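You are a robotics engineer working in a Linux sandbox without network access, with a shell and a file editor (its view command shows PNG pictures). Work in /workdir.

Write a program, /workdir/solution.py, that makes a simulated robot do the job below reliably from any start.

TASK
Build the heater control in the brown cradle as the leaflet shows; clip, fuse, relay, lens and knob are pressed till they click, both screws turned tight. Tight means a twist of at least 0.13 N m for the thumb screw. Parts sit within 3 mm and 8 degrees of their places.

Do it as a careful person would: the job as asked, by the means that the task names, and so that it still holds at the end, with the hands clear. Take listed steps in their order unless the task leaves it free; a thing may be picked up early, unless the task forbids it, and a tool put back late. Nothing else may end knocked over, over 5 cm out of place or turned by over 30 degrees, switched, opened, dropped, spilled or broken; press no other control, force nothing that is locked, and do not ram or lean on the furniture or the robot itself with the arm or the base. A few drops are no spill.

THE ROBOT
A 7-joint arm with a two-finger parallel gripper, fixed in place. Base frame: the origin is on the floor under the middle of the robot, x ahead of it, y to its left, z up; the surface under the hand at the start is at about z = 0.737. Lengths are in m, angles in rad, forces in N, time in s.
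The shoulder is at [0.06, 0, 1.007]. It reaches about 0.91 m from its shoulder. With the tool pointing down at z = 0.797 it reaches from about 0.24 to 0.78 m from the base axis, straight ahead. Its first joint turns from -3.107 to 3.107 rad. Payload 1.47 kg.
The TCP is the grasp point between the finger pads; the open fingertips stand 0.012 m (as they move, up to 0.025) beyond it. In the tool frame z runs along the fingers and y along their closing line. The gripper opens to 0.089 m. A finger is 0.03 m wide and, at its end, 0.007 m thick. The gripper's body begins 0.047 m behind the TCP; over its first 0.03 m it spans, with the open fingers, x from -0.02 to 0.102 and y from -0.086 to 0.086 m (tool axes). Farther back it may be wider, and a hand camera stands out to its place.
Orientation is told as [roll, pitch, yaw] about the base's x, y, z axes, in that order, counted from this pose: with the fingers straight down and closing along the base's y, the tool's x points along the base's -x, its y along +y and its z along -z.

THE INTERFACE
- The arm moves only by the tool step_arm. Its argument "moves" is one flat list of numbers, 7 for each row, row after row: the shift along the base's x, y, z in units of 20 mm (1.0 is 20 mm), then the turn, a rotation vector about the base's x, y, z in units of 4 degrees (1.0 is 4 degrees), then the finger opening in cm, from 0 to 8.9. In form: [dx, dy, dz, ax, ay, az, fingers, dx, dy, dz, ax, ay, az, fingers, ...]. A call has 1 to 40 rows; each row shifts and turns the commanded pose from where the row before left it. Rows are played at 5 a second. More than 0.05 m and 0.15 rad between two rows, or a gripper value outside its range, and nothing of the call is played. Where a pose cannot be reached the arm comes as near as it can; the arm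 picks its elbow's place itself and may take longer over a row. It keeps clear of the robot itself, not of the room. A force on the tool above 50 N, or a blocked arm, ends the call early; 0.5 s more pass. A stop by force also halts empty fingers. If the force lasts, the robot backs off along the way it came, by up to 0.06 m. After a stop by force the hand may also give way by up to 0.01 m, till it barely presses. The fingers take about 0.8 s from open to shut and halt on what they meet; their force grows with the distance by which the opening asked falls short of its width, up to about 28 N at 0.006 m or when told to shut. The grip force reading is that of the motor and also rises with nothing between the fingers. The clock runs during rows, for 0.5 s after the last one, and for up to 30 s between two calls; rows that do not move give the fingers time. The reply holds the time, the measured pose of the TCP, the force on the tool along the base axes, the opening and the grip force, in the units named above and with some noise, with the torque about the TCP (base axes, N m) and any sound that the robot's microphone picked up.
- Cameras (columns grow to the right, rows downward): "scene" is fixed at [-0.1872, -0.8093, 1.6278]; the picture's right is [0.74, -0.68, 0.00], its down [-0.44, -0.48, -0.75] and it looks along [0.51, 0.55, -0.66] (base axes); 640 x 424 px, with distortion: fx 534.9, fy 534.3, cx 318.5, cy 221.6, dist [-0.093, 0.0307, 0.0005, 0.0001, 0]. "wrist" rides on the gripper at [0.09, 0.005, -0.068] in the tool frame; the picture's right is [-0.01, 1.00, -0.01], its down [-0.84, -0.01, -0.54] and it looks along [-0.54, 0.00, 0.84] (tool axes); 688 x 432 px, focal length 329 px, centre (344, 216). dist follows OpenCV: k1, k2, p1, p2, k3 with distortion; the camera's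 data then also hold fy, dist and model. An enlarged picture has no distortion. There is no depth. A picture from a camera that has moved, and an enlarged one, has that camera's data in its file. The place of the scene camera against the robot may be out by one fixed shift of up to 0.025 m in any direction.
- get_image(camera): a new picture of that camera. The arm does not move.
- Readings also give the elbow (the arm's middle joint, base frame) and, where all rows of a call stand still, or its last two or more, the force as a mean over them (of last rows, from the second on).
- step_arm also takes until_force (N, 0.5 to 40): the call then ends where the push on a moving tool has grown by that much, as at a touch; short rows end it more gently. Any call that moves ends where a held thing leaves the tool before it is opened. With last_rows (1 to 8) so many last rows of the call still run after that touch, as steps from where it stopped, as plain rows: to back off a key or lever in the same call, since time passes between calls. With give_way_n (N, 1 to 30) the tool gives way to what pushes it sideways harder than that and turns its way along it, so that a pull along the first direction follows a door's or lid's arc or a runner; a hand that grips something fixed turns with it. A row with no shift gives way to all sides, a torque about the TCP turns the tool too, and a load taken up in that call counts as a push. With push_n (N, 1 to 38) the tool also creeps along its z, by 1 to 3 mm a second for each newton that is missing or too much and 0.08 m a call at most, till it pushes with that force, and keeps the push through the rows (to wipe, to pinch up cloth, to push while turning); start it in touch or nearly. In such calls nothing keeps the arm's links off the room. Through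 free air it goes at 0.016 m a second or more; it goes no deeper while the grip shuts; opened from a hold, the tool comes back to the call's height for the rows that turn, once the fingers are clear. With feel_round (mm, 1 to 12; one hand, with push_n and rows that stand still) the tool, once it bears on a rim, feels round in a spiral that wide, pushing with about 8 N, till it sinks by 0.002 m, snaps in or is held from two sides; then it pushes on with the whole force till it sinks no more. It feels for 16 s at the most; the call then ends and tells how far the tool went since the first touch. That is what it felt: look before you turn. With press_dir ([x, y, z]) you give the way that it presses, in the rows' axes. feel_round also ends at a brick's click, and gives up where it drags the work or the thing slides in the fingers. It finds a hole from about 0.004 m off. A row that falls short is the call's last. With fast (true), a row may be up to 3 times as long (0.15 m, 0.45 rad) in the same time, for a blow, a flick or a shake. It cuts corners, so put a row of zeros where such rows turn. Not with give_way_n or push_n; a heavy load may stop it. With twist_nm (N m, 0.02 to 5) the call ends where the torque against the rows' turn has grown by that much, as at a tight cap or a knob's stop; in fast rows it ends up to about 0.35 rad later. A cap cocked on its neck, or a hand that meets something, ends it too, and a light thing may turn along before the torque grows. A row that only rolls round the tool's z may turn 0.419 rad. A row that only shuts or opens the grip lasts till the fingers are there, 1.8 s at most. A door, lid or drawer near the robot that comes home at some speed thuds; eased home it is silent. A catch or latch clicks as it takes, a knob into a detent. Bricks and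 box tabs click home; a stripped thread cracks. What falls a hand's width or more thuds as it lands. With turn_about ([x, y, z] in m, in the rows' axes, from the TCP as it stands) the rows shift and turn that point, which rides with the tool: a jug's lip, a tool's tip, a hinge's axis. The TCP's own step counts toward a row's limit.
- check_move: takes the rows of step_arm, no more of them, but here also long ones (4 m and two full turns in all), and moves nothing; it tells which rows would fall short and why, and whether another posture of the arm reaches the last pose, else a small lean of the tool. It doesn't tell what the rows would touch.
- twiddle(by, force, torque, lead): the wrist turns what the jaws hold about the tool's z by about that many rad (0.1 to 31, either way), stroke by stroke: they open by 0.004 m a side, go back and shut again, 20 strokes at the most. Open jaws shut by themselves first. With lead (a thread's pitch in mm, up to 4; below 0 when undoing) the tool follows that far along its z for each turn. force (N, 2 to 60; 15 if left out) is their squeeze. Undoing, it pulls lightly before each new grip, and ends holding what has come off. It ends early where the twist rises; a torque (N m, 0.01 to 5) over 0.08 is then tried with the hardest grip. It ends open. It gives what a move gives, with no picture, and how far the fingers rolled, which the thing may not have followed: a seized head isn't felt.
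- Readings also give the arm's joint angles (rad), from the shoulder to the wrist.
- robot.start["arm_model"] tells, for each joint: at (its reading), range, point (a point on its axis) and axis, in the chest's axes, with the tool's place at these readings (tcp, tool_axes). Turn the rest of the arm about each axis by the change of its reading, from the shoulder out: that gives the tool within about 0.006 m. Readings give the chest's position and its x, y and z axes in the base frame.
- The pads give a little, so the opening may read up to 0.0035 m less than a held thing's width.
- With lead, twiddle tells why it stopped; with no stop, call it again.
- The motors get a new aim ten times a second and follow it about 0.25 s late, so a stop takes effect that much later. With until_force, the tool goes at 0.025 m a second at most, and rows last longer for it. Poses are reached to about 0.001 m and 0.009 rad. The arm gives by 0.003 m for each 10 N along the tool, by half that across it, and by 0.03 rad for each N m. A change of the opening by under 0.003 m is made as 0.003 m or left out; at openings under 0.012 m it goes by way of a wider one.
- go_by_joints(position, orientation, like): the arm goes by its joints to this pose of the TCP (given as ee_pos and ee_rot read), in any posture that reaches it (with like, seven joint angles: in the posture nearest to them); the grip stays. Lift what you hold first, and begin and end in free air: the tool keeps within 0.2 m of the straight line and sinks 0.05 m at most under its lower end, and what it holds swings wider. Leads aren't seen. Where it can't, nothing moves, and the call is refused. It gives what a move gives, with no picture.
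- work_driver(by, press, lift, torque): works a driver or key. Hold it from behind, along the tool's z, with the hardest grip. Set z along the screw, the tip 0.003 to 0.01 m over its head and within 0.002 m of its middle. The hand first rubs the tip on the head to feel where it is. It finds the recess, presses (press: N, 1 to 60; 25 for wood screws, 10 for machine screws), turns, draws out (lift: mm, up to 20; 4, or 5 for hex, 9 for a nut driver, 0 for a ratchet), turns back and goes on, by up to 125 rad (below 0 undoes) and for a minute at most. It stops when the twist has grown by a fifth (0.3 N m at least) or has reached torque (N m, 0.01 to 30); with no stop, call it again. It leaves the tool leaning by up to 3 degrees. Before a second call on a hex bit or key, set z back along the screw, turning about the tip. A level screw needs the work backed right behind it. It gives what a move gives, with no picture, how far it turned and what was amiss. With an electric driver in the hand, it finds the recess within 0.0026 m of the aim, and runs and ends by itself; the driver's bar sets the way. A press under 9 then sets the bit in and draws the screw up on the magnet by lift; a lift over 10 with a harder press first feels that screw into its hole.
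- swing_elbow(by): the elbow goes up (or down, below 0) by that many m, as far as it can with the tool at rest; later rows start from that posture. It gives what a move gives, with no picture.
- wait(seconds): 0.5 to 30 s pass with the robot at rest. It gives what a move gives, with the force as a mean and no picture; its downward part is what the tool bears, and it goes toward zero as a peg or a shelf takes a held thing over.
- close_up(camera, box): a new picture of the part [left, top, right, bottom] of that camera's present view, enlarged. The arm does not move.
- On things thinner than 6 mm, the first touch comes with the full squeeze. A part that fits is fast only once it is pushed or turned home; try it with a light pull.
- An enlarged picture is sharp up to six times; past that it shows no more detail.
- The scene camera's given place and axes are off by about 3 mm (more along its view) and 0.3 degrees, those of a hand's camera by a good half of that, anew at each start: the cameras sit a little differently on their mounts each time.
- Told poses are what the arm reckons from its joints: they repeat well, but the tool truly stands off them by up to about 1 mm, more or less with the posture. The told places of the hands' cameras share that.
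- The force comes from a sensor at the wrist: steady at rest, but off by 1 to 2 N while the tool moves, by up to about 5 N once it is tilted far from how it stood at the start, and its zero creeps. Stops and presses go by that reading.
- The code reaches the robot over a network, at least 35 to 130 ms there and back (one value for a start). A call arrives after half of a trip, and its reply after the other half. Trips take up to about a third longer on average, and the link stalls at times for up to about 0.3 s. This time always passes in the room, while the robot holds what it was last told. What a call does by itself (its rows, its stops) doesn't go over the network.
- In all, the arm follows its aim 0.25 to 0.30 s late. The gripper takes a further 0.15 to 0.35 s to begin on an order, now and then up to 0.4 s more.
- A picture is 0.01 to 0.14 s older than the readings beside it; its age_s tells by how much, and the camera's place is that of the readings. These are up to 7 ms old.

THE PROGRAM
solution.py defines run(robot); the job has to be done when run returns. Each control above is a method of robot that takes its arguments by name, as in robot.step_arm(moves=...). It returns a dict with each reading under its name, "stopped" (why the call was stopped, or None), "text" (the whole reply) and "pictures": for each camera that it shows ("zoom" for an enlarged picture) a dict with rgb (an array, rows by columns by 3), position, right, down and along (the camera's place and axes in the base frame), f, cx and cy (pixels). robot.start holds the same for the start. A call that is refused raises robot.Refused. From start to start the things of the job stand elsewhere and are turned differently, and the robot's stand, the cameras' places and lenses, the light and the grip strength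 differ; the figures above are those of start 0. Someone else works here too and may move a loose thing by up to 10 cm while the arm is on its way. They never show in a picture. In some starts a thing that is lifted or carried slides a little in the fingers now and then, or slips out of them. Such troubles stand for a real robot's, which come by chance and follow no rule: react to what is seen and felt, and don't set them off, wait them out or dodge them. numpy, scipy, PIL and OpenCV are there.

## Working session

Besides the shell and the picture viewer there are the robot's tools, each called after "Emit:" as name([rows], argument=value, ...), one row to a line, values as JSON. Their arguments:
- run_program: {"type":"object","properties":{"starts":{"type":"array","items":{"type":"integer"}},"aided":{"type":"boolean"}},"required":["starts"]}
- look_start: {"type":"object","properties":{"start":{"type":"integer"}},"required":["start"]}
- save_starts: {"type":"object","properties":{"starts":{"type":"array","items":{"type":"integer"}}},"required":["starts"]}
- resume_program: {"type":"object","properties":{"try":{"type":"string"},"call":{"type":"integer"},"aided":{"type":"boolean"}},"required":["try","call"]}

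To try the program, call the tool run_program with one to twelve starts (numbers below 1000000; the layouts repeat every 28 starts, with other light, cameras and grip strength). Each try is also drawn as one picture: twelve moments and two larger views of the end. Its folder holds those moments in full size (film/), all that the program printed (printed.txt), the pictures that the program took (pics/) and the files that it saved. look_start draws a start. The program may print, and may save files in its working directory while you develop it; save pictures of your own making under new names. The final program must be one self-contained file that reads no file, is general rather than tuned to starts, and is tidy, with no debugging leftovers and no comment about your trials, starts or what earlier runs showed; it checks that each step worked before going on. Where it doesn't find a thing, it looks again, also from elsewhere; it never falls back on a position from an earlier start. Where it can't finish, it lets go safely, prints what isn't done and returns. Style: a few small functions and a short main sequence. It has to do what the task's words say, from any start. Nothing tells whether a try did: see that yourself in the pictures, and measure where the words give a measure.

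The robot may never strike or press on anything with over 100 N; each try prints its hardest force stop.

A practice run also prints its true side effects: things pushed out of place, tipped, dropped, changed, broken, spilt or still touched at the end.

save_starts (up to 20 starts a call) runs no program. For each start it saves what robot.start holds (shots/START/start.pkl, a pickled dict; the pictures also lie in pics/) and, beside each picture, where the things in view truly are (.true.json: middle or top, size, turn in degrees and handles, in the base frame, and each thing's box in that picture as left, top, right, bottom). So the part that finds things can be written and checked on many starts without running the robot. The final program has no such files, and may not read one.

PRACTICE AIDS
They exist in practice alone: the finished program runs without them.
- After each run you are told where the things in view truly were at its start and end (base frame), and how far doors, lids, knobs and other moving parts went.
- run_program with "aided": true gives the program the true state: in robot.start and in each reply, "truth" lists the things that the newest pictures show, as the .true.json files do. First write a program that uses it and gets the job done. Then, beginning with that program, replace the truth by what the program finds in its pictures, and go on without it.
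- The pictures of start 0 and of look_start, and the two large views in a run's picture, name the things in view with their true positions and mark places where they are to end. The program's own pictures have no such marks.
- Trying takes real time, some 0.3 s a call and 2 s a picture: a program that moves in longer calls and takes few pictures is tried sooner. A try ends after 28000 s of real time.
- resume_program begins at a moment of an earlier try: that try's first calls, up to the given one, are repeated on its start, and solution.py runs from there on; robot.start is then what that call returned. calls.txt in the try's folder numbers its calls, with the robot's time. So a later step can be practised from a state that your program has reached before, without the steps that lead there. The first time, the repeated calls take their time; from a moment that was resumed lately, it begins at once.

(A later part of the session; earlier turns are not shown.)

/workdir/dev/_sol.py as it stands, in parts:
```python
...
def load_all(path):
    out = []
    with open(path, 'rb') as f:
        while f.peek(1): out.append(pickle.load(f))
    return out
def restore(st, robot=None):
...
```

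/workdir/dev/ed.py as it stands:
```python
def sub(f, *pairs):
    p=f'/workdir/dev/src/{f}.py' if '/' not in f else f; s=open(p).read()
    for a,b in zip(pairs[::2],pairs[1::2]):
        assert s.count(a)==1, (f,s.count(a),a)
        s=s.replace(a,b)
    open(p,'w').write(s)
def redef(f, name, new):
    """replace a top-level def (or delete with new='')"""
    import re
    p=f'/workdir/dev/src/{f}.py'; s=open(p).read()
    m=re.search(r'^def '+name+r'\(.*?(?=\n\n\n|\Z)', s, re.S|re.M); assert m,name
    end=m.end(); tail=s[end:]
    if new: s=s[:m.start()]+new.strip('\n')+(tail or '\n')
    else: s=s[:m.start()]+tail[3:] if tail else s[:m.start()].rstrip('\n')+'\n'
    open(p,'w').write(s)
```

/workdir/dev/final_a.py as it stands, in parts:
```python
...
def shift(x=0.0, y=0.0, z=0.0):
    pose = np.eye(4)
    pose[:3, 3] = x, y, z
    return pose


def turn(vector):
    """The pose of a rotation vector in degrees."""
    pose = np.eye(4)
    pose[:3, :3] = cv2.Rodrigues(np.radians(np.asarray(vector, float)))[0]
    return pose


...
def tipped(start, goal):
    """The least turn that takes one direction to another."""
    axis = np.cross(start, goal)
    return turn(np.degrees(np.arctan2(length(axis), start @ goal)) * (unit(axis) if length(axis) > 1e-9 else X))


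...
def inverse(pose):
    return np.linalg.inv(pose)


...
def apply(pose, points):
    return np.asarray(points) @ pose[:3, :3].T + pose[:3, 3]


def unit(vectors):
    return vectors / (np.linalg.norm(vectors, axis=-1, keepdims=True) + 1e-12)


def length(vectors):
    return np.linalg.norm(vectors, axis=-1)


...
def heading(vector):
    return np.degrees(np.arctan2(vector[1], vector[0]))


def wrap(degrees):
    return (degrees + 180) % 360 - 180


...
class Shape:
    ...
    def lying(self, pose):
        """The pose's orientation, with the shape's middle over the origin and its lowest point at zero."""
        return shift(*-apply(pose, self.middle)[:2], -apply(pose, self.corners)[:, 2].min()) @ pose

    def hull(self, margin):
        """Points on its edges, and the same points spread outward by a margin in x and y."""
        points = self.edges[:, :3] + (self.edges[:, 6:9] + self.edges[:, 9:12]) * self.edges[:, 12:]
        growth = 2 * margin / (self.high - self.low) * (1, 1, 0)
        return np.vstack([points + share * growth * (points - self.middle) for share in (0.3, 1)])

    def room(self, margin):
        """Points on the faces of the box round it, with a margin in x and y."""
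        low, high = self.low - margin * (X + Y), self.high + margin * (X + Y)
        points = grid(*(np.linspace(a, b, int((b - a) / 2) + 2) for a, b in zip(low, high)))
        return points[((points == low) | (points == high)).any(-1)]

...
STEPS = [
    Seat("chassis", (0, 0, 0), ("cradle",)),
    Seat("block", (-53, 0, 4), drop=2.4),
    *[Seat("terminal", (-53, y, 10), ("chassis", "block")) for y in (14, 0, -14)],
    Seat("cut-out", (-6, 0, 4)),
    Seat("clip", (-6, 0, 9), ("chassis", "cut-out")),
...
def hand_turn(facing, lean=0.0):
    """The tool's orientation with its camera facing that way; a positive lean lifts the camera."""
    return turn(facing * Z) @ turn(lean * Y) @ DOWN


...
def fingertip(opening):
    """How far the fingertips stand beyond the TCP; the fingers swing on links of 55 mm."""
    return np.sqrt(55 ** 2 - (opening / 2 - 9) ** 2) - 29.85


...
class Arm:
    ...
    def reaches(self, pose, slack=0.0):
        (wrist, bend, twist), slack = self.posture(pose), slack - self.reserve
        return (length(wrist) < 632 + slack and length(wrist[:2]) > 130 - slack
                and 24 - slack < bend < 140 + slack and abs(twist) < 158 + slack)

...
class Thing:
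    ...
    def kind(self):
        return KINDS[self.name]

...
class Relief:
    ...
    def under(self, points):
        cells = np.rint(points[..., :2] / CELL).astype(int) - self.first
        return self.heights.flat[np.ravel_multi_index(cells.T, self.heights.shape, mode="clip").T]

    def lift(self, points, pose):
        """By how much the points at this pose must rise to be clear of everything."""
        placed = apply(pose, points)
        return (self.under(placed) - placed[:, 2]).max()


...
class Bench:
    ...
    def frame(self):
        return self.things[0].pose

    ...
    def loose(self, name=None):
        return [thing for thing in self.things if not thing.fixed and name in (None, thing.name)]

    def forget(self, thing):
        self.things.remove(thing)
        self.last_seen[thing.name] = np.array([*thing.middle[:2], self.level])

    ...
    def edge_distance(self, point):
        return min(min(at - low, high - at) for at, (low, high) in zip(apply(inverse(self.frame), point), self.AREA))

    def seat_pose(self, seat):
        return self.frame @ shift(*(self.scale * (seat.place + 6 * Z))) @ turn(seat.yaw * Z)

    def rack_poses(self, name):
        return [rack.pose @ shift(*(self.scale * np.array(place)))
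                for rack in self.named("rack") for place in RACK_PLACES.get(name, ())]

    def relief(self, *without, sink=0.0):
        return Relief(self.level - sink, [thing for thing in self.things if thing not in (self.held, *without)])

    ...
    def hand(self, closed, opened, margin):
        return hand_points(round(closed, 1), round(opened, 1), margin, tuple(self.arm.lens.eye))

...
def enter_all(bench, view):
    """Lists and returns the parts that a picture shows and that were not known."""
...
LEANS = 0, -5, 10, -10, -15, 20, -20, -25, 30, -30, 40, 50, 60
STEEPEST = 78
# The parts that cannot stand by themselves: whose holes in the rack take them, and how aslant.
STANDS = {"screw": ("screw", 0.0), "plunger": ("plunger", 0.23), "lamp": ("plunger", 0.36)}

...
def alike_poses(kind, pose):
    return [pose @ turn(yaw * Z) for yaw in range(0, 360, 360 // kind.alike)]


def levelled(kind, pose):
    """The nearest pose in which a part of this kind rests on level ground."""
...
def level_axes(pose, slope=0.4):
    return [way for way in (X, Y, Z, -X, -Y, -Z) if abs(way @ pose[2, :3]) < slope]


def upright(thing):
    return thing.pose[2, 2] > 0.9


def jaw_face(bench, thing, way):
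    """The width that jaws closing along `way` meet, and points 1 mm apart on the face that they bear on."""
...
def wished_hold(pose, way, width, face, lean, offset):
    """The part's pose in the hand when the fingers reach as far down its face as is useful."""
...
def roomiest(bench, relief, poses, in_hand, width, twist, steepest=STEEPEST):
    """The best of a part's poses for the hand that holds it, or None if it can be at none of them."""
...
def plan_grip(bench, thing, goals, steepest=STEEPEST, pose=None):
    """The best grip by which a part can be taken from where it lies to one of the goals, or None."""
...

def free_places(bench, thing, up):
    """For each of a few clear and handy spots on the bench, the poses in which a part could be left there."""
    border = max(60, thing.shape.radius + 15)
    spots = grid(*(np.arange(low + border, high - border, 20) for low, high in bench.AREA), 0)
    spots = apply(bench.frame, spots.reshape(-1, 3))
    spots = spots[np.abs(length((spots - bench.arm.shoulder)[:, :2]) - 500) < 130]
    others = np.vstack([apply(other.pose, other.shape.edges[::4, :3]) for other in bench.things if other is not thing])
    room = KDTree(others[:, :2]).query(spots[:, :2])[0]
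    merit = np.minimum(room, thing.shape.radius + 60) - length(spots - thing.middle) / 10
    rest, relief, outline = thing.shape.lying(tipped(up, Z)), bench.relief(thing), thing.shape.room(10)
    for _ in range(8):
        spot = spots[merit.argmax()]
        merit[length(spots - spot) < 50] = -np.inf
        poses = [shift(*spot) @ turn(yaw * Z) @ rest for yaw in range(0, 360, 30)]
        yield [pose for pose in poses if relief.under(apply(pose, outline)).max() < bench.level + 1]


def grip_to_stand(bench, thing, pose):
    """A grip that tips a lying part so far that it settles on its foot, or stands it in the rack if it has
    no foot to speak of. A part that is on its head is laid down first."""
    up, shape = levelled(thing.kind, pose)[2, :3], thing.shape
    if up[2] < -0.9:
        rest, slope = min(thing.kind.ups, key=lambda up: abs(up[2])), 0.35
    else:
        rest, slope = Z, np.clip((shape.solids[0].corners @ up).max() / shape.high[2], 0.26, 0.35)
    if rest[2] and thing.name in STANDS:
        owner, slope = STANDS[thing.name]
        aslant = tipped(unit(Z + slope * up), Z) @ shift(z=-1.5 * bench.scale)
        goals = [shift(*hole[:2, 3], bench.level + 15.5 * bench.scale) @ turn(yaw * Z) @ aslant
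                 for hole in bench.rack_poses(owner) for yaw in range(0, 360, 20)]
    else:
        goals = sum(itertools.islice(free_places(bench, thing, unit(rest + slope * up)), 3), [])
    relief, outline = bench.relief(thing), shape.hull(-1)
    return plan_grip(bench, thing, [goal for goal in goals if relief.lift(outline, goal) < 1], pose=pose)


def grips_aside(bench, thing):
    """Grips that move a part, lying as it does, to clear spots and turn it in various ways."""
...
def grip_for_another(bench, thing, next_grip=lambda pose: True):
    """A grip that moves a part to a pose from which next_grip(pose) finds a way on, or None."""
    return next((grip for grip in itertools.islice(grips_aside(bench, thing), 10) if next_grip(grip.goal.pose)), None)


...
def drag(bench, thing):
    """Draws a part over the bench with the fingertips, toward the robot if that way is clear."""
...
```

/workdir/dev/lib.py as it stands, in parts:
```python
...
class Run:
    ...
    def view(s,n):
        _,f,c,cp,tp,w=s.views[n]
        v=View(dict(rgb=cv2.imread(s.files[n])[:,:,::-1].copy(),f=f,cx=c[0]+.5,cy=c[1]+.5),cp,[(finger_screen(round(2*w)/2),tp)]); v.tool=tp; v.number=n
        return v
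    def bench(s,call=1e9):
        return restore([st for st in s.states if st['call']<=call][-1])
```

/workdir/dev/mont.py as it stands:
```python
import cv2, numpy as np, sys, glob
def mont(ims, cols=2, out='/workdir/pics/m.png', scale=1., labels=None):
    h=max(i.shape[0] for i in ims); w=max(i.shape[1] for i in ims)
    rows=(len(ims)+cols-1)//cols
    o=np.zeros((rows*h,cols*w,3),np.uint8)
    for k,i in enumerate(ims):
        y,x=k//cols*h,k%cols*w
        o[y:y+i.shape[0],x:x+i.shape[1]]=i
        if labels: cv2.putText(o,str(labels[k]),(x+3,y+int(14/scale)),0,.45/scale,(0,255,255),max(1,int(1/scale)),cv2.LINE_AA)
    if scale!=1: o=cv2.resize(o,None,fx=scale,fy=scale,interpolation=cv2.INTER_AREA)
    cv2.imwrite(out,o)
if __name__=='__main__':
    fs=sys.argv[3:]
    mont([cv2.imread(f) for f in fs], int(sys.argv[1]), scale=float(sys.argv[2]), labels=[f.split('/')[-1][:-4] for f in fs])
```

View /workdir/pics/e.png

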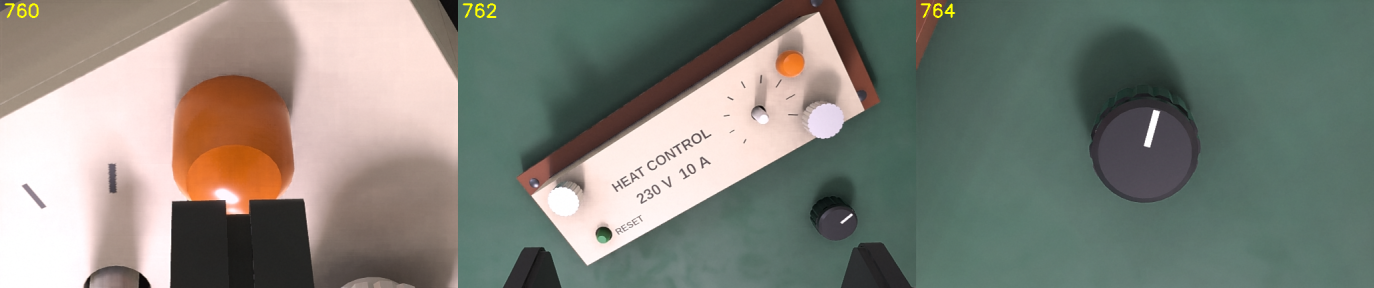

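View /workdir/pics/m.png

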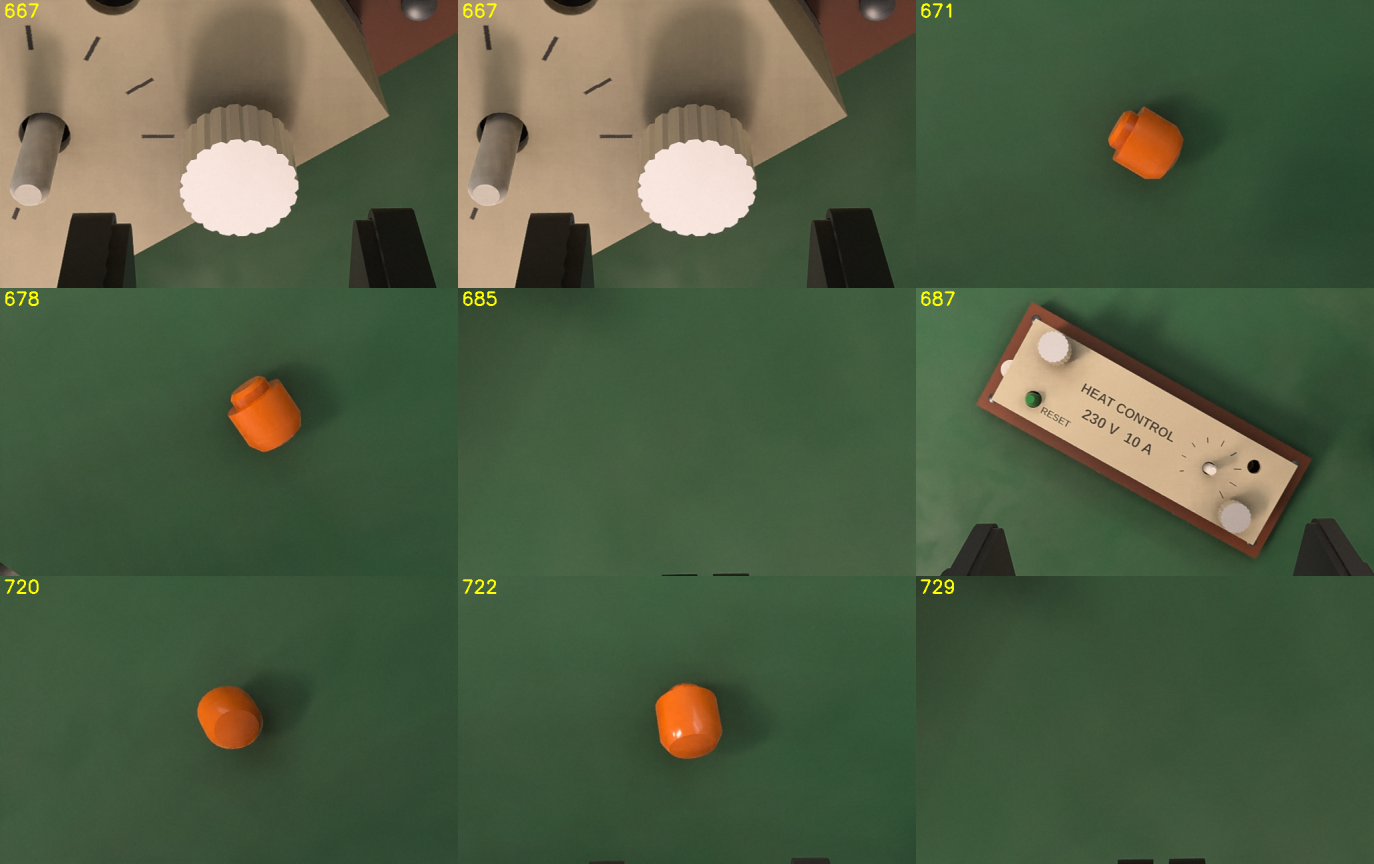

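```bash
cd /workdir/dev; grep -E "lens" ../runs/048_start35/log.txt | sed -E 's/^\[([0-9]+) t[0-9]+ c[0-9]+ r[0-9]+\]/\1/; s/ +/ /g' | cut -c1-260 | tail -22; grep -h "aside lens" ../runs/0[345]*/log.txt | sed -E 's/^\[[^]]*\]//' | cut -c1-170; grep -h "grip lens" ../runs/0{48,50,51}*/log.txt | sed -E 's/^\[[^]]*\]//' | cut -c1-170 | sort -k4,4n | head -5
```

```text
695 drag lens 0 25 0 0 [ 0.26 -0.28 -0.78] [-1.1 -0.1 4.5]
697 SAVE during lens
699 identify 699 198 lens [ 1. -0. -0.] 6 [0.8 0.72 0.93 0.98] lens [ 1. -0. 0.] 6 [0.68 0.59 0.88 0.96]
699 aside lens NONE
702 drag lens -25 25 0 0 [ 0.85 -0.26 -0.78] [-0.7 -0.1 4.4]
704 SAVE during lens
706 identify 706 199 lens [ 1. 0. -0.] 6 [0.78 0.73 0.93 0.99] lens [ 0. -0. 1.] 0 [0.63 0.51 0.84 0.97]
706 aside lens NONE
709 drag lens -90 130 0 0 [ 0.31 -0.26 -1.08] [ 0. -1.1 3.9]
711 SAVE during lens
713 there lens 713 0.01 0.0
713 TROUBLE the lens is not where it was
713 SAVE during lens
748 identify 748 213 lens [-0. 0. 1.] 0 [0.74 0.82 0.93 0.9 ] lens [ 0. -0. -1.] 13 [0.66 0.59 0.93 0.88]
750 identify 750 178 lens [-0. -0. 1.] 0 [0.8 0.83 0.94 0.92] lens [-0. 0. -1.] 13 [0.67 0.52 0.94 0.93]
750 grip lens merit 0.61 w 12.9 mid [ 0. 0. 22.3] | f/l [-45. -0.] lift 0.0 gap 8 tw -111 | f/l [-168. -0.] lift 0.6 gap 8 tw 18
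752 take lens 752 0.76 foot -0.0 [-0. 0. 1.] [ 0.13 0.25 -0. ]
756 hold lens 756 0.67 [-0.45 0.14 0. ] [ 0. -0.01 0. ] 12.5
759 hold lens 759 0.78 [-0. 0.33 -0.09] [0.02 0.19 0. ] 12.5
763 SAVE in lens
780 there lens 780 0.76 0.95
780 seat lens [-0.88 -0.84 -0.01] 0.38
 aside lens NONE
 aside lens merit -0.24 w 14.1 mid [-12.3  -0.   24.6] | f/l [-151.  -10.] lift 5.8 gap 3 tw -35 | f/l [-150.  -10.] lift 1.1 gap 8 tw -38
 aside lens merit 0.20 w 13.9 mid [-10.7  -0.   24.1] | f/l [-240.   -5.] lift 2.8 gap 8 tw 41 | f/l [-270.   68.] lift 7.9 gap 8 tw 138
 aside lens merit -0.37 w 12.9 mid [-9.2 -0.  24.6] | f/l [-223.  -10.] lift 4.9 gap 8 tw 47 | f/l [-240.   63.] lift 0.0 gap 5 tw 157
 aside lens merit 0.92 w 12.2 mid [ 0.   0.  21.8] | f/l [-84.  -0.] lift 0.0 gap 8 tw -71 | f/l [-90.  -0.] lift 0.0 gap 8 tw -70
 aside lens merit 0.38 w 13.3 mid [-11.1  -0.   21.7] | f/l [-113.   -5.] lift 2.2 gap 5 tw -45 | f/l [-240.   68.] lift 1.8 gap 8 tw 157
 aside lens merit 0.80 w 14.0 mid [-6.  -0.  18.5] | f/l [-135.   -0.] lift 0.3 gap 8 tw -10 | f/l [-120.   -0.] lift 0.0 gap 8 tw -24
 aside lens merit 0.55 w 14.0 mid [-10.5   0.   22.2] | f/l [61. -5.] lift 1.9 gap 8 tw 152 | f/l [-210.   68.] lift 4.4 gap 8 tw 141
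 aside lens merit 0.57 w 14.0 mid [-10.5  -0.   22.2] | f/l [-246.   -5.] lift 1.9 gap 8 tw 100 | f/l [-210.   68.] lift 4.4 gap 8 tw 139
 aside lens merit 0.76 w 12.2 mid [ 0.   0.  21.8] | f/l [-84.  -0.] lift 0.0 gap 8 tw -71 | f/l [-90.  -0.] lift 0.0 gap 8 tw -70
 aside lens merit 0.86 w 13.0 mid [-0.  -0.  19.8] | f/l [56. -0.] lift 1.7 gap 8 tw 138 | f/l [60.  0.] lift 0.0 gap 8 tw 139
 aside lens merit 0.57 w 13.0 mid [-11.1  -0.   22. ] | f/l [60. -5.] lift 2.4 gap 8 tw 132 | f/l [-240.   68.] lift 1.9 gap 8 tw 145
 aside lens merit 0.58 w 13.5 mid [-10.6   0.   22.5] | f/l [-226.   -5.] lift 2.2 gap 8 tw 35 | f/l [-240.   68.] lift 4.6 gap 8 tw 145
 aside lens merit 0.53 w 12.7 mid [-11.2   0.   22.2] | f/l [-4. -5.] lift 2.6 gap 8 tw -123 | f/l [-30.  68.] lift 2.0 gap 8 tw -154
 aside lens merit 0.68 w 13.0 mid [-0.   0.  21.6] | f/l [-124.   -0.] lift 0.0 gap 8 tw -68 | f/l [-120.   -0.] lift 0.0 gap 8 tw -74
 aside lens merit 0.45 w 12.8 mid [-11.2   0.   22. ] | f/l [-115.   -5.] lift 2.4 gap 5 tw -44 | f/l [-90.  68.] lift 2.0 gap 8 tw -137
 aside lens merit 0.80 w 13.5 mid [ 0.   0.  18.7] | f/l [54.  0.] lift 0.6 gap 8 tw 142 | f/l [90.  0.] lift 0.0 gap 8 tw 96
 aside lens merit 0.60 w 13.5 mid [-10.6   0.   22.5] | f/l [-270.   -5.] lift 2.1 gap 8 tw 85 | f/l [-240.   68.] lift 4.5 gap 8 tw 144
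 aside lens NONE
 aside lens NONE
 aside lens NONE
 aside lens merit 0.80 w 13.5 mid [-0.   0.  18.7] | f/l [54.  0.] lift 0.6 gap 8 tw 142 | f/l [90.  0.] lift 0.0 gap 8 tw 96
 aside lens merit 0.59 w 13.5 mid [-10.6   0.   22.5] | f/l [90. -5.] lift 2.1 gap 8 tw 85 | f/l [-240.   68.] lift 4.5 gap 8 tw 144
 aside lens merit 0.53 w 12.7 mid [-11.2  -0.   22.2] | f/l [-4. -5.] lift 2.6 gap 8 tw -123 | f/l [-30.  68.] lift 2.0 gap 8 tw -154
 aside lens merit 0.69 w 13.0 mid [ 0.  -0.  21.6] | f/l [-264.   -0.] lift 0.0 gap 8 tw 72 | f/l [90. -0.] lift 0.0 gap 8 tw 76
 aside lens merit 0.45 w 12.8 mid [-11.2  -0.   22. ] | f/l [-115.   -5.] lift 2.4 gap 5 tw -44 | f/l [-90.  68.] lift 2.0 gap 8 tw -137
 grip lens merit -0.25 w 13.9 mid [-9.1 -0.  25.5] | f/l [-180.  -10.] lift 0.0 gap 3 tw -11 | f/l [-169.  -10.] lift 0.0 gap 8 tw -18
 grip lens merit 0.27 w 12.2 mid [-0.1  0.  24.1] | f/l [-125.   -5.] lift 0.0 gap 8 tw -57 | f/l [-207.   -5.] lift 1.0 gap 8 tw 12
 grip lens merit 0.35 w 13.9 mid [-9.   0.  21.9] | f/l [-180.   -0.] lift 0.0 gap 3 tw -13 | f/l [-169.   -0.] lift 0.6 gap 8 tw -22
 grip lens merit 0.42 w 13.2 mid [-9.   0.  22.2] | f/l [-184.    0.] lift 0.0 gap 5 tw -32 | f/l [-174.    0.] lift 0.6 gap 8 tw -28
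 grip lens merit 0.56 w 12.1 mid [-3.   0.  22.5] | f/l [-245.   -0.] lift 0.0 gap 8 tw 92 | f/l [-158.   -0.] lift 0.6 gap 8 tw 33
```

```bash
cd /workdir/dev; cat > t5.py <<'EOF'
from lib import *
r=Run('048_start35'); b=r.bench(698); v=r.view(699)
old=b.loose('lens')[0]; b.forget(old); b.seat=STEPS[-2]
t=[x for x in enter_all(b,v) if x.name=='lens'][0]
print(b.scale, t.pose, apply(inverse(b.frame),t.middle), length((t.middle-b.arm.shoulder)[:2]))
p=levelled(t.kind,t.pose); print(p, level_axes(p,0.1))
print(grip_to_stand(b,t,t.pose))
print(next(grips_aside(b,t),None))
EOF
python3 t5.py
```

```text
0.9908109223458591 [[ -0.    -0.9    0.43 435.83]
 [ -0.    -0.43  -0.9  157.26]
 [  1.    -0.    -0.   741.8 ]
 [  0.     0.     0.     1.  ]] [  94.75 -142.98    6.41] 407.8376787903208
[[ -0.    -0.9    0.43 435.83]
 [ -0.    -0.43  -0.9  157.26]
 [  1.    -0.    -0.   741.8 ]
 [  0.     0.     0.     1.  ]] [array([0., 1., 0.]), array([0., 0., 1.]), array([-0., -1., -0.]), array([-0., -0., -1.])]
None
Grip(merit=np.float64(0.7917550811247654), in_hand=array([[ 0.  , -0.  ,  1.  , -6.54],
       [ 0.  ,  1.  ,  0.  , -0.  ],
       [-1.  ,  0.  ,  0.  , 19.02],
       [ 0.  ,  0.  ,  0.  ,  1.  ]]), width=np.float64(12.880541990496168), start=Station(cost=np.float64(0.21722771155900178), pose=array([[ -0.  ,  -0.9 ,   0.43, 435.83],
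       [ -0.  ,  -0.43,  -0.9 , 157.26],
       [  1.  ,  -0.  ,  -0.  , 741.8 ],
       [  0.  ,   0.  ,   0.  ,   1.  ]]), lift=np.float64(0.9284648854894613), opening=np.float64(21.08054199049617), twist=np.float64(86.2212389843115)), goal=Station(cost=np.float64(0.08386369586816883), pose=array([[ -0.  ,  -0.87,   0.5 , 437.84],
       [ -0.  ,  -0.5 ,  -0.87, 148.18],
       [  1.  ,  -0.  ,   0.  , 741.8 ],
       [  0.  ,   0.  ,   0.  ,   1.  ]]), lift=np.float64(2.9899638320785016e-11), opening=np.float64(21.08054199049617), twist=np.float64(80.48521016329356)))
```

```bash
cd /workdir/dev; cat >> t5.py <<'EOF'
for i,g in enumerate(itertools.islice(grips_aside(b,t),24)):
    s=grip_to_stand(b,t,g.goal.pose)
    print(i, round(g.merit,2), apply(inverse(b.frame),g.goal.pose[:3,3]).round(), 'r',round(length((g.goal.pose[:3,3]-b.arm.shoulder)[:2])), 'axis vs radial', round(wrap(heading(g.goal.pose[:3,2])-heading(g.goal.pose[:3,3]-b.arm.shoulder))), s and round(s.merit,2))
up=p[2,:3]; slope=np.clip((t.shape.solids[0].corners @ up).max() / t.shape.high[2], 0.26, 0.35)
for poses in free_places(b,t,unit(Z+slope*up)): print(len(poses), apply(inverse(b.frame),poses[0][:3,3]).round(), round(length((poses[0][:3,3]-b.arm.shoulder)[:2])))
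EOF
python3 t5.py | tail -32
```

```text
0 0.79 [  97. -146.    6.] r 406 axis vs radial -81 None
1 0.77 [ 101. -141.    6.] r 412 axis vs radial -141 None
2 0.76 [  99. -152.    6.] r 401 axis vs radial -21 None
3 0.73 [ 107. -142.    6.] r 413 axis vs radial 160 None
4 0.73 [ 105. -153.    6.] r 402 axis vs radial 40 None
5 0.7 [ 109. -148.    6.] r 408 axis vs radial 100 None
6 0.79 [  37. -146.    6.] r 389 axis vs radial -90 None
7 0.76 [  39. -152.    6.] r 384 axis vs radial -29 None
8 0.76 [  41. -141.    6.] r 395 axis vs radial -149 None
9 0.73 [  45. -153.    6.] r 384 axis vs radial 32 None
10 0.73 [  47. -142.    6.] r 395 axis vs radial 152 None
11 0.7 [  49. -148.    6.] r 390 axis vs radial 92 None
12 0.75 [ -23. -149.    6.] r 378 axis vs radial -69 None
13 0.74 [ -22. -143.    6.] r 385 axis vs radial -128 None
14 0.74 [ -18. -153.    6.] r 374 axis vs radial -8 None
15 0.72 [ -16. -141.    6.] r 387 axis vs radial 173 None
16 0.71 [ -12. -151.    6.] r 377 axis vs radial 53 None
17 0.68 [ -11. -145.    6.] r 383 axis vs radial 113 None
18 0.75 [ -83. -149.    6.] r 380 axis vs radial -78 None
19 0.74 [ -78. -153.    6.] r 375 axis vs radial -17 None
20 0.74 [ -82. -143.    6.] r 386 axis vs radial -137 None
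21 0.72 [ -76. -141.    6.] r 387 axis vs radial 164 None
22 0.71 [ -72. -151.    6.] r 376 axis vs radial 44 None
23 0.68 [ -71. -145.    6.] r 383 axis vs radial 104 None
12 [ 104. -146.    1.] 409
12 [  44. -146.    1.] 391
12 [ -16. -146.    1.] 382
12 [ -76. -146.    1.] 382
12 [244.  34.   1.] 631
12 [-136. -146.    1.] 392
12 [-176. -106.    1.] 441
12 [124. -86.   1.] 472
```

```bash
cd /workdir/dev; cat > t6.py <<'EOF'
from lib import *
r=Run('048_start35'); b=r.bench(698); a=b.arm
for lean in (45,60,68,75):
    print('lean',lean)
    for rad in range(340,720,40):
        print(rad,''.join('#' if a.reaches(shift(*(a.shoulder[:2]+[rad,0]),b.level+20)@hand_turn(f,lean)) else '.' for f in range(-180,180,5)))
EOF
python3 t6.py
```

```text
lean 45
340 .............#########.............................#########............
380 ..........###############.......................###############.........
420 .........#################.....................#################........
460 ........####################.................####################.......
500 ........#####################...............#####################.......
540 ........#####################...............#####################.......
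580 .......##################.......................##################......
620 .......###############.............................###############......
660 .......#############.................................#############......
700 .......##########.......................................##########......
lean 60
340 ........................................................................
380 ........................................................................
420 ................#########.......................#########...............
460 .............###############.................###############............
500 ..........##################.................##################.........
540 .........################.......................################........
580 .........##############...........................##############........
620 .........###########.................................###########........
660 ........##########.....................................##########.......
700 ........########.........................................########.......
lean 68
340 ........................................................................
380 ........................................................................
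420 ....................#####.......................#####...................
460 ................#############...............#############...............
500 .............#############.....................#############............
540 ...........#############.........................#############..........
580 ..........############.............................############.........
620 .........###########.................................###########........
660 .........#########.....................................#########........
700 .........#######.........................................#######........
lean 75
340 ........................................................................
380 ........................................................................
420 ......................####.....................####.....................
460 .................###########.................###########................
500 ...............##########.......................##########..............
540 .............##########...........................##########............
580 ...........##########...............................##########..........
620 ..........#########...................................#########.........
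660 ..........#######.......................................#######.........
700 ..........#####...........................................#####.........
```

```bash
cd /workdir/dev; python3 - <<'EOF'
from ed import *
sub('h_grip',
'''def free_places(bench, thing, up):
    """For each of a few clear and handy spots on the bench, the poses in which a part could be left there."""
''','''def free_places(bench, thing, up, nearest=370):
    """For each of a few clear spots at least `nearest` from the shoulder, the poses in which a part could be left there."""
''',
'''    spots = spots[np.abs(length((spots - bench.arm.shoulder)[:, :2]) - 500) < 130]
''','''    distances = length((spots - bench.arm.shoulder)[:, :2])
    spots = spots[(nearest < distances) & (distances < 630)]
''',
'free_places(bench, thing, unit(rest + slope * up)), 3), [])','free_places(bench, thing, unit(rest + slope * up), ELBOW_ROOM), 3), [])',
'STEEPEST = 78\n','STEEPEST = 78\nELBOW_ROOM = 465    # how far from the shoulder the hand must be to lean steeply\n')
EOF
cat > t7.py <<'EOF'
from lib import *
from multiprocessing import Pool
import os
cv2.setNumThreads(1)
RUNS=[p.split('/')[-1] for p in sorted(glob.glob('/workdir/runs/0[45][0168]_start*')) if p.split('/')[-1][:3] in ('046','048','050','051')]
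def chain(b,t,seat):
    """planning only: number of moves till fitted, or why not"""
    goal=b.seat_pose(seat); out=''
    def grip_to_fit(pose):
        return plan_grip(b,t,alike_poses(t.kind,shift(z=seat.drop)@goal),32 if t.shape.radius>50 else 12,pose)
    def sound(least,pose):
        g=grip_to_stand(b,t,pose); return g if g and g.merit>least else None
    for i in range(7):
        if not upright(t):
            g=next(filter(None,(sound(l,t.pose) or grip_for_another(b,t,functools.partial(sound,l+.12)) for l in (-.15,-.5,-np.inf))),None)
        elif g:=grip_to_fit(t.pose): return out+f'F{g.merit:.1f}',True
        else: g=grip_for_another(b,t,grip_to_fit)
        if g is None: return out+('NONE-but-grippable' if grip_for_another(b,t) else 'NONE'),False
        out+=f'm{g.merit:.1f} '
        rest=levelled(t.kind,g.goal.pose)
        low=apply(g.goal.pose,t.shape.corners)[:,2].min()
        if low>b.level+3: t.pose=min(b.rack_poses(STANDS[t.name][0]),key=lambda p:length((p-rest)[:3,3]))
        else: t.pose=shift(z=b.level-apply(rest,t.shape.corners)[:,2].min())@rest
    return out+'LOOP',False
def one(seed):
    rng=np.random.default_rng(seed); run=RUNS[rng.integers(len(RUNS))]
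    sts=[s for s in load_all(f'/workdir/runs/{run}/states.pkl') if s['tag'].startswith('before')]
    k=rng.integers(len(sts)); b=restore(sts[k]); seat=b.seat=STEPS[k]
    if not b.loose(seat.name): return None
    t=b.loose(seat.name)[0]; up=t.kind.ups[rng.integers(len(t.kind.ups))]; rel=b.relief(t)
    for _ in range(500):
        p=b.frame@shift(rng.uniform(-440,440),rng.uniform(-185,300))@turn(rng.uniform(0,360)*Z)@t.shape.lying(tipped(up,Z))
        r=length((p[:3,3]-b.arm.shoulder)[:2])
        if r<800 and rel.under(apply(p,t.shape.room(22))).max()<b.level+1 and min(b.edge_distance(c) for c in apply(p,t.shape.corners))>0: break
    t.pose=p; t0=time.time(); where=apply(inverse(b.frame),p[:3,3]).round()[:2]
    try: s,ok=chain(b,t,seat)
    except Exception as e: s,ok=repr(e),False
    return ok,f'{seed} {run} {t.name} up{up.round(1)} at{where} r{r:.0f} h{heading(p[:3,3]-b.arm.shoulder):.0f} sc{b.scale:.2f}: {s} ({time.time()-t0:.0f}s)'
if __name__=='__main__':
    with Pool(os.cpu_count()) as p: res=[r for r in p.imap_unordered(one,range(int(sys.argv[1]),int(sys.argv[2]))) if r]
    print(sum(ok for ok,_ in res),'of',len(res))
    for ok,s in res:
        if not ok: print(s)
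EOF
nproc; export OMP_NUM_THREADS=1 OPENBLAS_NUM_THREADS=1; time timeout 560 python3 t7.py 0 200
```

```text
2
195 of 200
9 048_start36 screw up[0.9 0.  0.4] at[ 89. 182.] r654 h52 sc0.93: NONE (4s)
45 051_start143 grommet up[-0.3  0.   0.9] at[307. 168.] r772 h29 sc0.99: NONE (4s)
31 050_start128 lens up[1. 0. 0.] at[149.  38.] r615 h31 sc1.00: NONE-but-grippable (34s)
96 050_start140 lamp up[1. 0. 0.] at[-289. -116.] r367 h33 sc1.01: NONE-but-grippable (30s)
105 048_start32 plunger up[1. 0. 0.] at[-371.   73.] r783 h80 sc0.96: NONE (14s)
real	3m13.363s
user	6m19.075s
sys	0m0.522s
```

```bash
cd /workdir/dev; cat > t8.py <<'EOF'
import t7
from t7 import *
def chain(b,t,seat):
    print(t.name, apply(inverse(b.frame),b.arm.shoulder).round(), [(x.name,apply(inverse(b.frame),x.middle).round()[:2]) for x in b.things if x.name in('rack','leaflet') or not x.fixed])
    for i,g in enumerate(itertools.islice(grips_aside(b,t),14)):
        s=grip_to_stand(b,t,g.goal.pose)
        print(i, round(g.merit,2), apply(inverse(b.frame),g.goal.pose[:3,3]).round(), 'r',round(length((g.goal.pose[:3,3]-b.arm.shoulder)[:2])), 'axis', round(wrap(heading(g.goal.pose[:3,2])-heading(g.goal.pose[:3,3]-b.arm.shoulder))), s and round(s.merit,2))
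    up=t.pose[2,:3]
    for poses in free_places(b,t,unit(Z+.3*up),ELBOW_ROOM): print(len(poses), apply(inverse(b.frame),poses[0][:3,3]).round(), round(length((poses[0][:3,3]-b.arm.shoulder)[:2])))
    print('holes r',[round(length((p[:3,3]-b.arm.shoulder)[:2])) for n in ('lamp','screw') for p in b.rack_poses(n)])
    return '',True
t7.chain=chain
for s in sys.argv[1:]: one(int(s))
EOF
export OMP_NUM_THREADS=1 OPENBLAS_NUM_THREADS=1; python3 t8.py 31 96
```

```text
lens [  50. -569.  269.] [('leaflet', array([-64., 313.])), ('knob', array([ -12., -178.])), ('rack', array([270., -80.])), ('lens', array([152.,  44.]))]
0 0.97 [179.  28.   6.] r 611 axis -28 None
1 0.96 [185.  27.   6.] r 611 axis 33 None
2 0.94 [176.  34.   6.] r 616 axis -88 None
3 0.93 [190.  32.   6.] r 617 axis 93 None
4 0.91 [181.  39.   6.] r 622 axis -148 None
5 0.9 [187.  38.   6.] r 622 axis 153 None
6 0.91 [ 102. -134.    6.] r 438 axis -3 None
7 0.9 [  97. -129.    6.] r 442 axis -64 None
8 0.88 [ 108. -131.    6.] r 441 axis 58 None
9 0.87 [  98. -123.    6.] r 449 axis -124 None
10 0.85 [ 109. -125.    6.] r 448 axis 118 None
11 0.65 [ 104. -120.    6.] r 452 axis 177 None
12 0.92 [  42. -114.    6.] r 455 axis -11 None
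13 0.9 [  37. -109.    6.] r 460 axis -72 None
12 [184.  34.   1.] 618
12 [244.  14.   1.] 615
12 [ 124. -106.    1.] 469
12 [ -56. -106.    1.] 475
12 [-116. -126.    1.] 473
12 [-196.   -6.    1.] 614
12 [-176.  -86.    1.] 533
12 [ 424. -146.    1.] 565
holes r [534, 549, 567, 589]
lamp [ -72. -411.  271.] [('leaflet', array([  7., 318.])), ('knob', array([-315.,  -47.])), ('cover', array([ 92., 140.])), ('screw', array([168.,  70.])), ('screw', array([261., 106.])), ('rack', array([270., -80.])), ('lens', array([180., -26.])), ('lamp', array([-277., -119.]))]
0 0.65 [-349. -148.    4.] r 382 axis -133 None
1 0.63 [-344. -137.    4.] r 386 axis 169 None
2 0.59 [-332. -136.    4.] r 378 axis 110 None
3 0.42 [-342. -158.    4.] r 371 axis -73 None
4 0.38 [-330. -157.    4.] r 362 axis -12 None
5 0.65 [-228.  -62.    4.] r 383 axis -140 None
6 0.63 [-218.  -55.    4.] r 385 axis 161 None
7 0.59 [-207.  -60.    4.] r 376 axis 103 None
8 0.42 [-227.  -74.    4.] r 371 axis -81 None
9 0.38 [-216.  -79.    4.] r 362 axis -20 None
10 0.66 [-388. -102.    4.] r 442 axis -162 None
11 0.63 [-387. -114.    4.] r 433 axis -103 0.47
12 0.63 [-378.  -95.    4.] r 440 axis 140 0.55
13 0.58 [-367. -100.    4.] r 429 axis 80 0.55
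12 [-417.  -84.    1.] 476
12 [-277.   36.    1.] 492
12 [-217.   36.    1.] 471
12 [-397.   -4.    1.] 522
12 [-357.   36.    1.] 531
12 [-317.   76.    1.] 546
12 [-257.   96.    1.] 540
12 [-437.   36.    1.] 578
holes r [447, 477, 509, 544]
```

```bash
cd /workdir/dev; cat > t9.py <<'EOF'
import t7
from t7 import *
def chain(b,t,seat):
    g=list(itertools.islice(grips_aside(b,t),3))[2]; pose=levelled(t.kind,g.goal.pose); up=pose[2,:3]; shape=t.shape
    slope=np.clip((shape.solids[0].corners @ up).max() / shape.high[2], 0.26, 0.35)
    goals=sum(itertools.islice(free_places(b,t,unit(Z+slope*up),ELBOW_ROOM),3),[])
    print('scale',b.scale,'slope',slope,len(goals),sum(b.relief(t).lift(shape.hull(-1),g)<1 for g in goals))
    relief=b.relief(t,sink=.9)
    for way in level_axes(pose,.1):
        if way[2]: continue
        w,face=jaw_face(b,t,way)
        for lean in (0,-5,-10,-15,-20):
            for off in (0,6,9,12):
                h=wished_hold(pose,way,w,face,lean,off)
                s=roomiest(b,relief,[pose],h,w,0)
                if not s: continue
                h=h@shift(*(-s.lift*s.pose[2,:3])); e=roomiest(b,relief,goals,h,w,s.twist)
                if not e: continue
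                h=h@shift(*(-e.lift*e.pose[2,:3]))
                x,_,z=apply(h,face).T
                print(way,lean,off,'lifts %.1f %.1f'%(s.lift,e.lift),'open %.0f %.0f'%(s.opening-w,e.opening-w),'recheck %.2f'%relief.lift(b.hand(w,s.opening,.5),s.pose@inverse(h)),'x %.1f %.1f z-tip %.1f %.1f'%(x[0],x[-1],z[0]-fingertip(w),z[-1]-fingertip(w)))
    return '',True
t7.chain=chain
for s in sys.argv[1:]: one(int(s))
EOF
export OMP_NUM_THREADS=1 OPENBLAS_NUM_THREADS=1; python3 t9.py 31; python3 t5.py | sed -n 9p | cut -c1-60
```

```text
scale 1.0038550317099688 slope 0.2972076607288467 36 36
[0. 1. 0.] 0 0 lifts 0.8 39.2 open 8 8 recheck -11.86 x -34.0 -41.1 z-tip 5.0 5.0
[0. 1. 0.] 0 6 lifts 0.8 44.9 open 8 8 recheck -13.50 x -33.6 -40.6 z-tip 6.6 6.6
[0. 1. 0.] 0 9 lifts 0.8 47.8 open 8 8 recheck -14.32 x -33.3 -40.3 z-tip 7.5 7.5
[0. 1. 0.] 0 12 lifts 0.8 50.7 open 8 8 recheck -15.14 x -33.1 -40.1 z-tip 8.3 8.3
[0. 1. 0.] -5 0 lifts 2.4 16.9 open 8 8 recheck -5.72 x -12.6 -19.6 z-tip 1.3 1.9
[0. 1. 0.] -5 6 lifts 2.4 22.6 open 8 8 recheck -7.36 x -12.0 -19.0 z-tip 2.9 3.5
[0. 1. 0.] -5 9 lifts 2.4 25.5 open 8 8 recheck -8.18 x -11.7 -18.7 z-tip 3.7 4.3
[0. 1. 0.] -5 12 lifts 2.4 28.4 open 8 8 recheck -9.00 x -11.3 -18.3 z-tip 4.5 5.1
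[0. 1. 0.] -10 0 lifts 3.9 9.1 open 8 8 recheck -3.73 x -5.3 -12.2 z-tip 0.5 1.7
[0. 1. 0.] -10 6 lifts 3.9 14.9 open 8 8 recheck -5.37 x -4.5 -11.4 z-tip 2.0 3.2
[0. 1. 0.] -10 9 lifts 3.9 17.8 open 8 8 recheck -6.19 x -4.1 -11.0 z-tip 2.8 4.0
[0. 1. 0.] -10 12 lifts 3.9 20.7 open 8 8 recheck -7.01 x -3.7 -10.6 z-tip 3.5 4.7
[0. 1. 0.] -15 0 lifts 5.5 6.8 open 8 5 recheck -3.26 x -2.8 -9.6 z-tip 1.1 3.0
[0. 1. 0.] -15 6 lifts 5.5 12.5 open 8 5 recheck -4.89 x -1.9 -8.7 z-tip 2.6 4.4
[0. 1. 0.] -15 9 lifts 5.5 15.4 open 8 5 recheck -5.71 x -1.4 -8.2 z-tip 3.3 5.2
[0. 1. 0.] -15 12 lifts 5.5 18.3 open 8 5 recheck -6.53 x -1.0 -7.8 z-tip 4.1 5.9
[0. 1. 0.] -20 0 lifts 6.9 5.7 open 8 5 recheck -3.12 x -1.3 -7.9 z-tip 2.1 4.5
[0. 1. 0.] -20 6 lifts 6.9 11.4 open 8 5 recheck -4.76 x -0.2 -6.9 z-tip 3.5 5.9
[0. 1. 0.] -20 9 lifts 6.9 14.3 open 8 5 recheck -5.58 x 0.3 -6.3 z-tip 4.1 6.6
[0. 1. 0.] -20 12 lifts 6.9 17.2 open 8 5 recheck -6.40 x 0.8 -5.8 z-tip 4.8 7.2
Grip(merit=np.float64(0.5008528043482154), in_hand=array([[ 
```

```bash
cd /workdir/dev; python3 - <<'EOF'
from ed import *
sub('h_grip',
'''def free_places(bench, thing, up, nearest=370):
    """For each of a few clear spots at least `nearest` from the shoulder, the poses in which a part could be left there."""
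    border = max(60, thing.shape.radius + 15)
''','''def free_places(bench, thing, up):
    """For each of a few clear and handy spots on the bench, the poses in which a part could be left there."""
    border, nearest = (thing.shape.radius + 15, 370) if thing.shape.radius > 50 else (60, ELBOW_ROOM)
''',
'sum(itertools.islice(free_places(bench, thing, unit(rest + slope * up), ELBOW_ROOM), 3), [])','sum(free_places(bench, thing, unit(rest + slope * up)), [])')
EOF
sed -i 's/        if not ok: print(s)/        if not ok or float(s.split("(")[-1][:-2])>25 or s.count(" m")>3: print(s)/' t7.py
export OMP_NUM_THREADS=1 OPENBLAS_NUM_THREADS=1; python3 -c "import lib"; (python3 t7.py 0 1000 > o1 2>&1; echo done >> o1) & sleep 570; cat o1
```

```text
(no output)
```

```bash
cd /workdir/dev; for i in $(seq 57); do grep -q done o1 && break; sleep 10; done; cat o1
```

```text
(no output)
```

```bash
cd /workdir/dev; pgrep -fa t7.py; for i in $(seq 55); do grep -q done o1 && break; sleep 10; done; cat o1
```

```text
981 of 1000
9 048_start36 screw up[0.9 0.  0.4] at[ 89. 182.] r654 h52 sc0.93: NONE (4s)
45 051_start143 grommet up[-0.3  0.   0.9] at[307. 168.] r772 h29 sc0.99: NONE (4s)
105 048_start32 plunger up[1. 0. 0.] at[-371.   73.] r783 h80 sc0.96: NONE (14s)
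210 048_start32 lamp up[1. 0. 0.] at[-63. 115.] r716 h57 sc0.96: NONE (9s)
239 050_start140 chassis up[0. 0. 1.] at[-384.  271.] r750 h21 sc1.01: NONE (2s)
289 050_start133 screw up[-0. -0. -1.] at[-180.  -87.] r486 h86 sc1.04: m0.8 m0.2 m0.9 m0.4 F0.8 (8s)
332 048_start36 terminal up[1. 0. 0.] at[-182.  144.] r673 h76 sc0.93: m0.9 m-0.1 F0.5 (26s)
391 046_start49 chassis up[0. 0. 1.] at[388. 259.] r790 h29 sc1.04: NONE (2s)
425 046_start50 block up[0. 0. 1.] at[-353.  168.] r785 h73 sc0.94: NONE (3s)
523 048_start32 chassis up[0. 0. 1.] at[-355.   65.] r768 h80 sc0.96: NONE (2s)
572 050_start129 plunger up[1. 0. 0.] at[342. 271.] r800 h-28 sc0.94: NONE (7s)
587 051_start144 clip up[0. 1. 0.] at[267. -16.] r622 h27 sc0.96: NONE (12s)
589 048_start38 plunger up[1. 0. 0.] at[251. 271.] r727 h-20 sc1.01: NONE (10s)
595 050_start141 grommet up[-0.3  0.   0.9] at[423. 168.] r795 h8 sc1.08: NONE (3s)
631 046_start49 screw up[-0. -0. -1.] at[-324.   81.] r707 h87 sc1.04: m1.0 m0.3 m0.9 m0.5 F0.8 (8s)
663 051_start144 chassis up[0. 0. 1.] at[-253.   94.] r749 h72 sc0.96: NONE (2s)
680 051_start144 chassis up[0. 0. 1.] at[-327.   73.] r763 h77 sc0.96: NONE (2s)
765 051_start144 plunger up[1. 0. 0.] at[-334.   99.] r789 h77 sc0.96: NONE (15s)
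812 050_start138 grommet up[-0.3  0.   0.9] at[142. 165.] r773 h37 sc0.98: NONE (4s)
818 050_start133 chassis up[0. 0. 1.] at[359. 247.] r768 h31 sc1.04: NONE (2s)
920 050_start128 capacitor up[1. 0. 0.] at[ -5. 201.] r772 h44 sc1.00: NONE (7s)
959 048_start32 plunger up[1. 0. 0.] at[-12. 150.] r745 h53 sc0.96: NONE (11s)
done
```

```bash
cd /workdir/dev; cat > t10.py <<'EOF'
import t7, _sol
from t7 import *
old=t7.chain
def fake_follow(self,poses,**k): self.aim=self.pose=poses[-1]; self.force=np.zeros(3)
_sol.Arm.follow=fake_follow
def trav(b,g): b.arm.aim=b.arm.pose=g
_sol.travel=trav
def chain(b,t,seat):
    out=''
    for i in range(4):
        s,ok=old(b,t,seat); out+=s+' '
        if ok: return out,True
        drag(b,t); out+='D '
    return out,False
t7.chain=chain
if __name__=='__main__':
    with Pool(2) as p:
        for r in p.imap(one,[9,45,105,210,239,391,425,523,572,587,589,595,663,680,765,812,818,920,959]): print(*r)
EOF
export OMP_NUM_THREADS=1 OPENBLAS_NUM_THREADS=1; timeout 560 python3 t10.py
```

```text
True 9 048_start36 screw up[0.9 0.  0.4] at[ 89. 182.] r654 h52 sc0.93: NONE D m0.8 F0.7  (5s)
True 45 051_start143 grommet up[-0.3  0.   0.9] at[307. 168.] r772 h29 sc0.99: NONE D F-0.0  (5s)
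True 105 048_start32 plunger up[1. 0. 0.] at[-371.   73.] r783 h80 sc0.96: NONE D m0.6 F0.9  (14s)
True 210 048_start32 lamp up[1. 0. 0.] at[-63. 115.] r716 h57 sc0.96: NONE D m0.6 F0.7  (10s)
True 239 050_start140 chassis up[0. 0. 1.] at[-384.  271.] r750 h21 sc1.01: NONE D F0.8  (2s)
False 391 046_start49 chassis up[0. 0. 1.] at[388. 259.] r790 h29 sc1.04: Trouble('the chassis cannot be gripped') (17s)
True 425 046_start50 block up[0. 0. 1.] at[-353.  168.] r785 h73 sc0.94: NONE D F0.4  (3s)
True 523 048_start32 chassis up[0. 0. 1.] at[-355.   65.] r768 h80 sc0.96: NONE D F1.0  (3s)
True 572 050_start129 plunger up[1. 0. 0.] at[342. 271.] r800 h-28 sc0.94: NONE D m0.5 F0.8  (8s)
True 587 051_start144 clip up[0. 1. 0.] at[267. -16.] r622 h27 sc0.96: NONE D m0.9 m0.4 F0.9  (16s)
True 589 048_start38 plunger up[1. 0. 0.] at[251. 271.] r727 h-20 sc1.01: NONE D m0.1 F0.8  (10s)
True 595 050_start141 grommet up[-0.3  0.   0.9] at[423. 168.] r795 h8 sc1.08: NONE D F0.2  (4s)
True 663 051_start144 chassis up[0. 0. 1.] at[-253.   94.] r749 h72 sc0.96: NONE D F0.9  (3s)
True 680 051_start144 chassis up[0. 0. 1.] at[-327.   73.] r763 h77 sc0.96: NONE D F0.9  (3s)
True 765 051_start144 plunger up[1. 0. 0.] at[-334.   99.] r789 h77 sc0.96: NONE D m0.5 F0.9  (16s)
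True 812 050_start138 grommet up[-0.3  0.   0.9] at[142. 165.] r773 h37 sc0.98: NONE D F0.1  (4s)
True 818 050_start133 chassis up[0. 0. 1.] at[359. 247.] r768 h31 sc1.04: NONE D F0.9  (3s)
True 920 050_start128 capacitor up[1. 0. 0.] at[ -5. 201.] r772 h44 sc1.00: NONE D m0.7 F0.9  (8s)
True 959 048_start32 plunger up[1. 0. 0.] at[-12. 150.] r745 h53 sc0.96: NONE D m0.6 F0.9  (10s)
```

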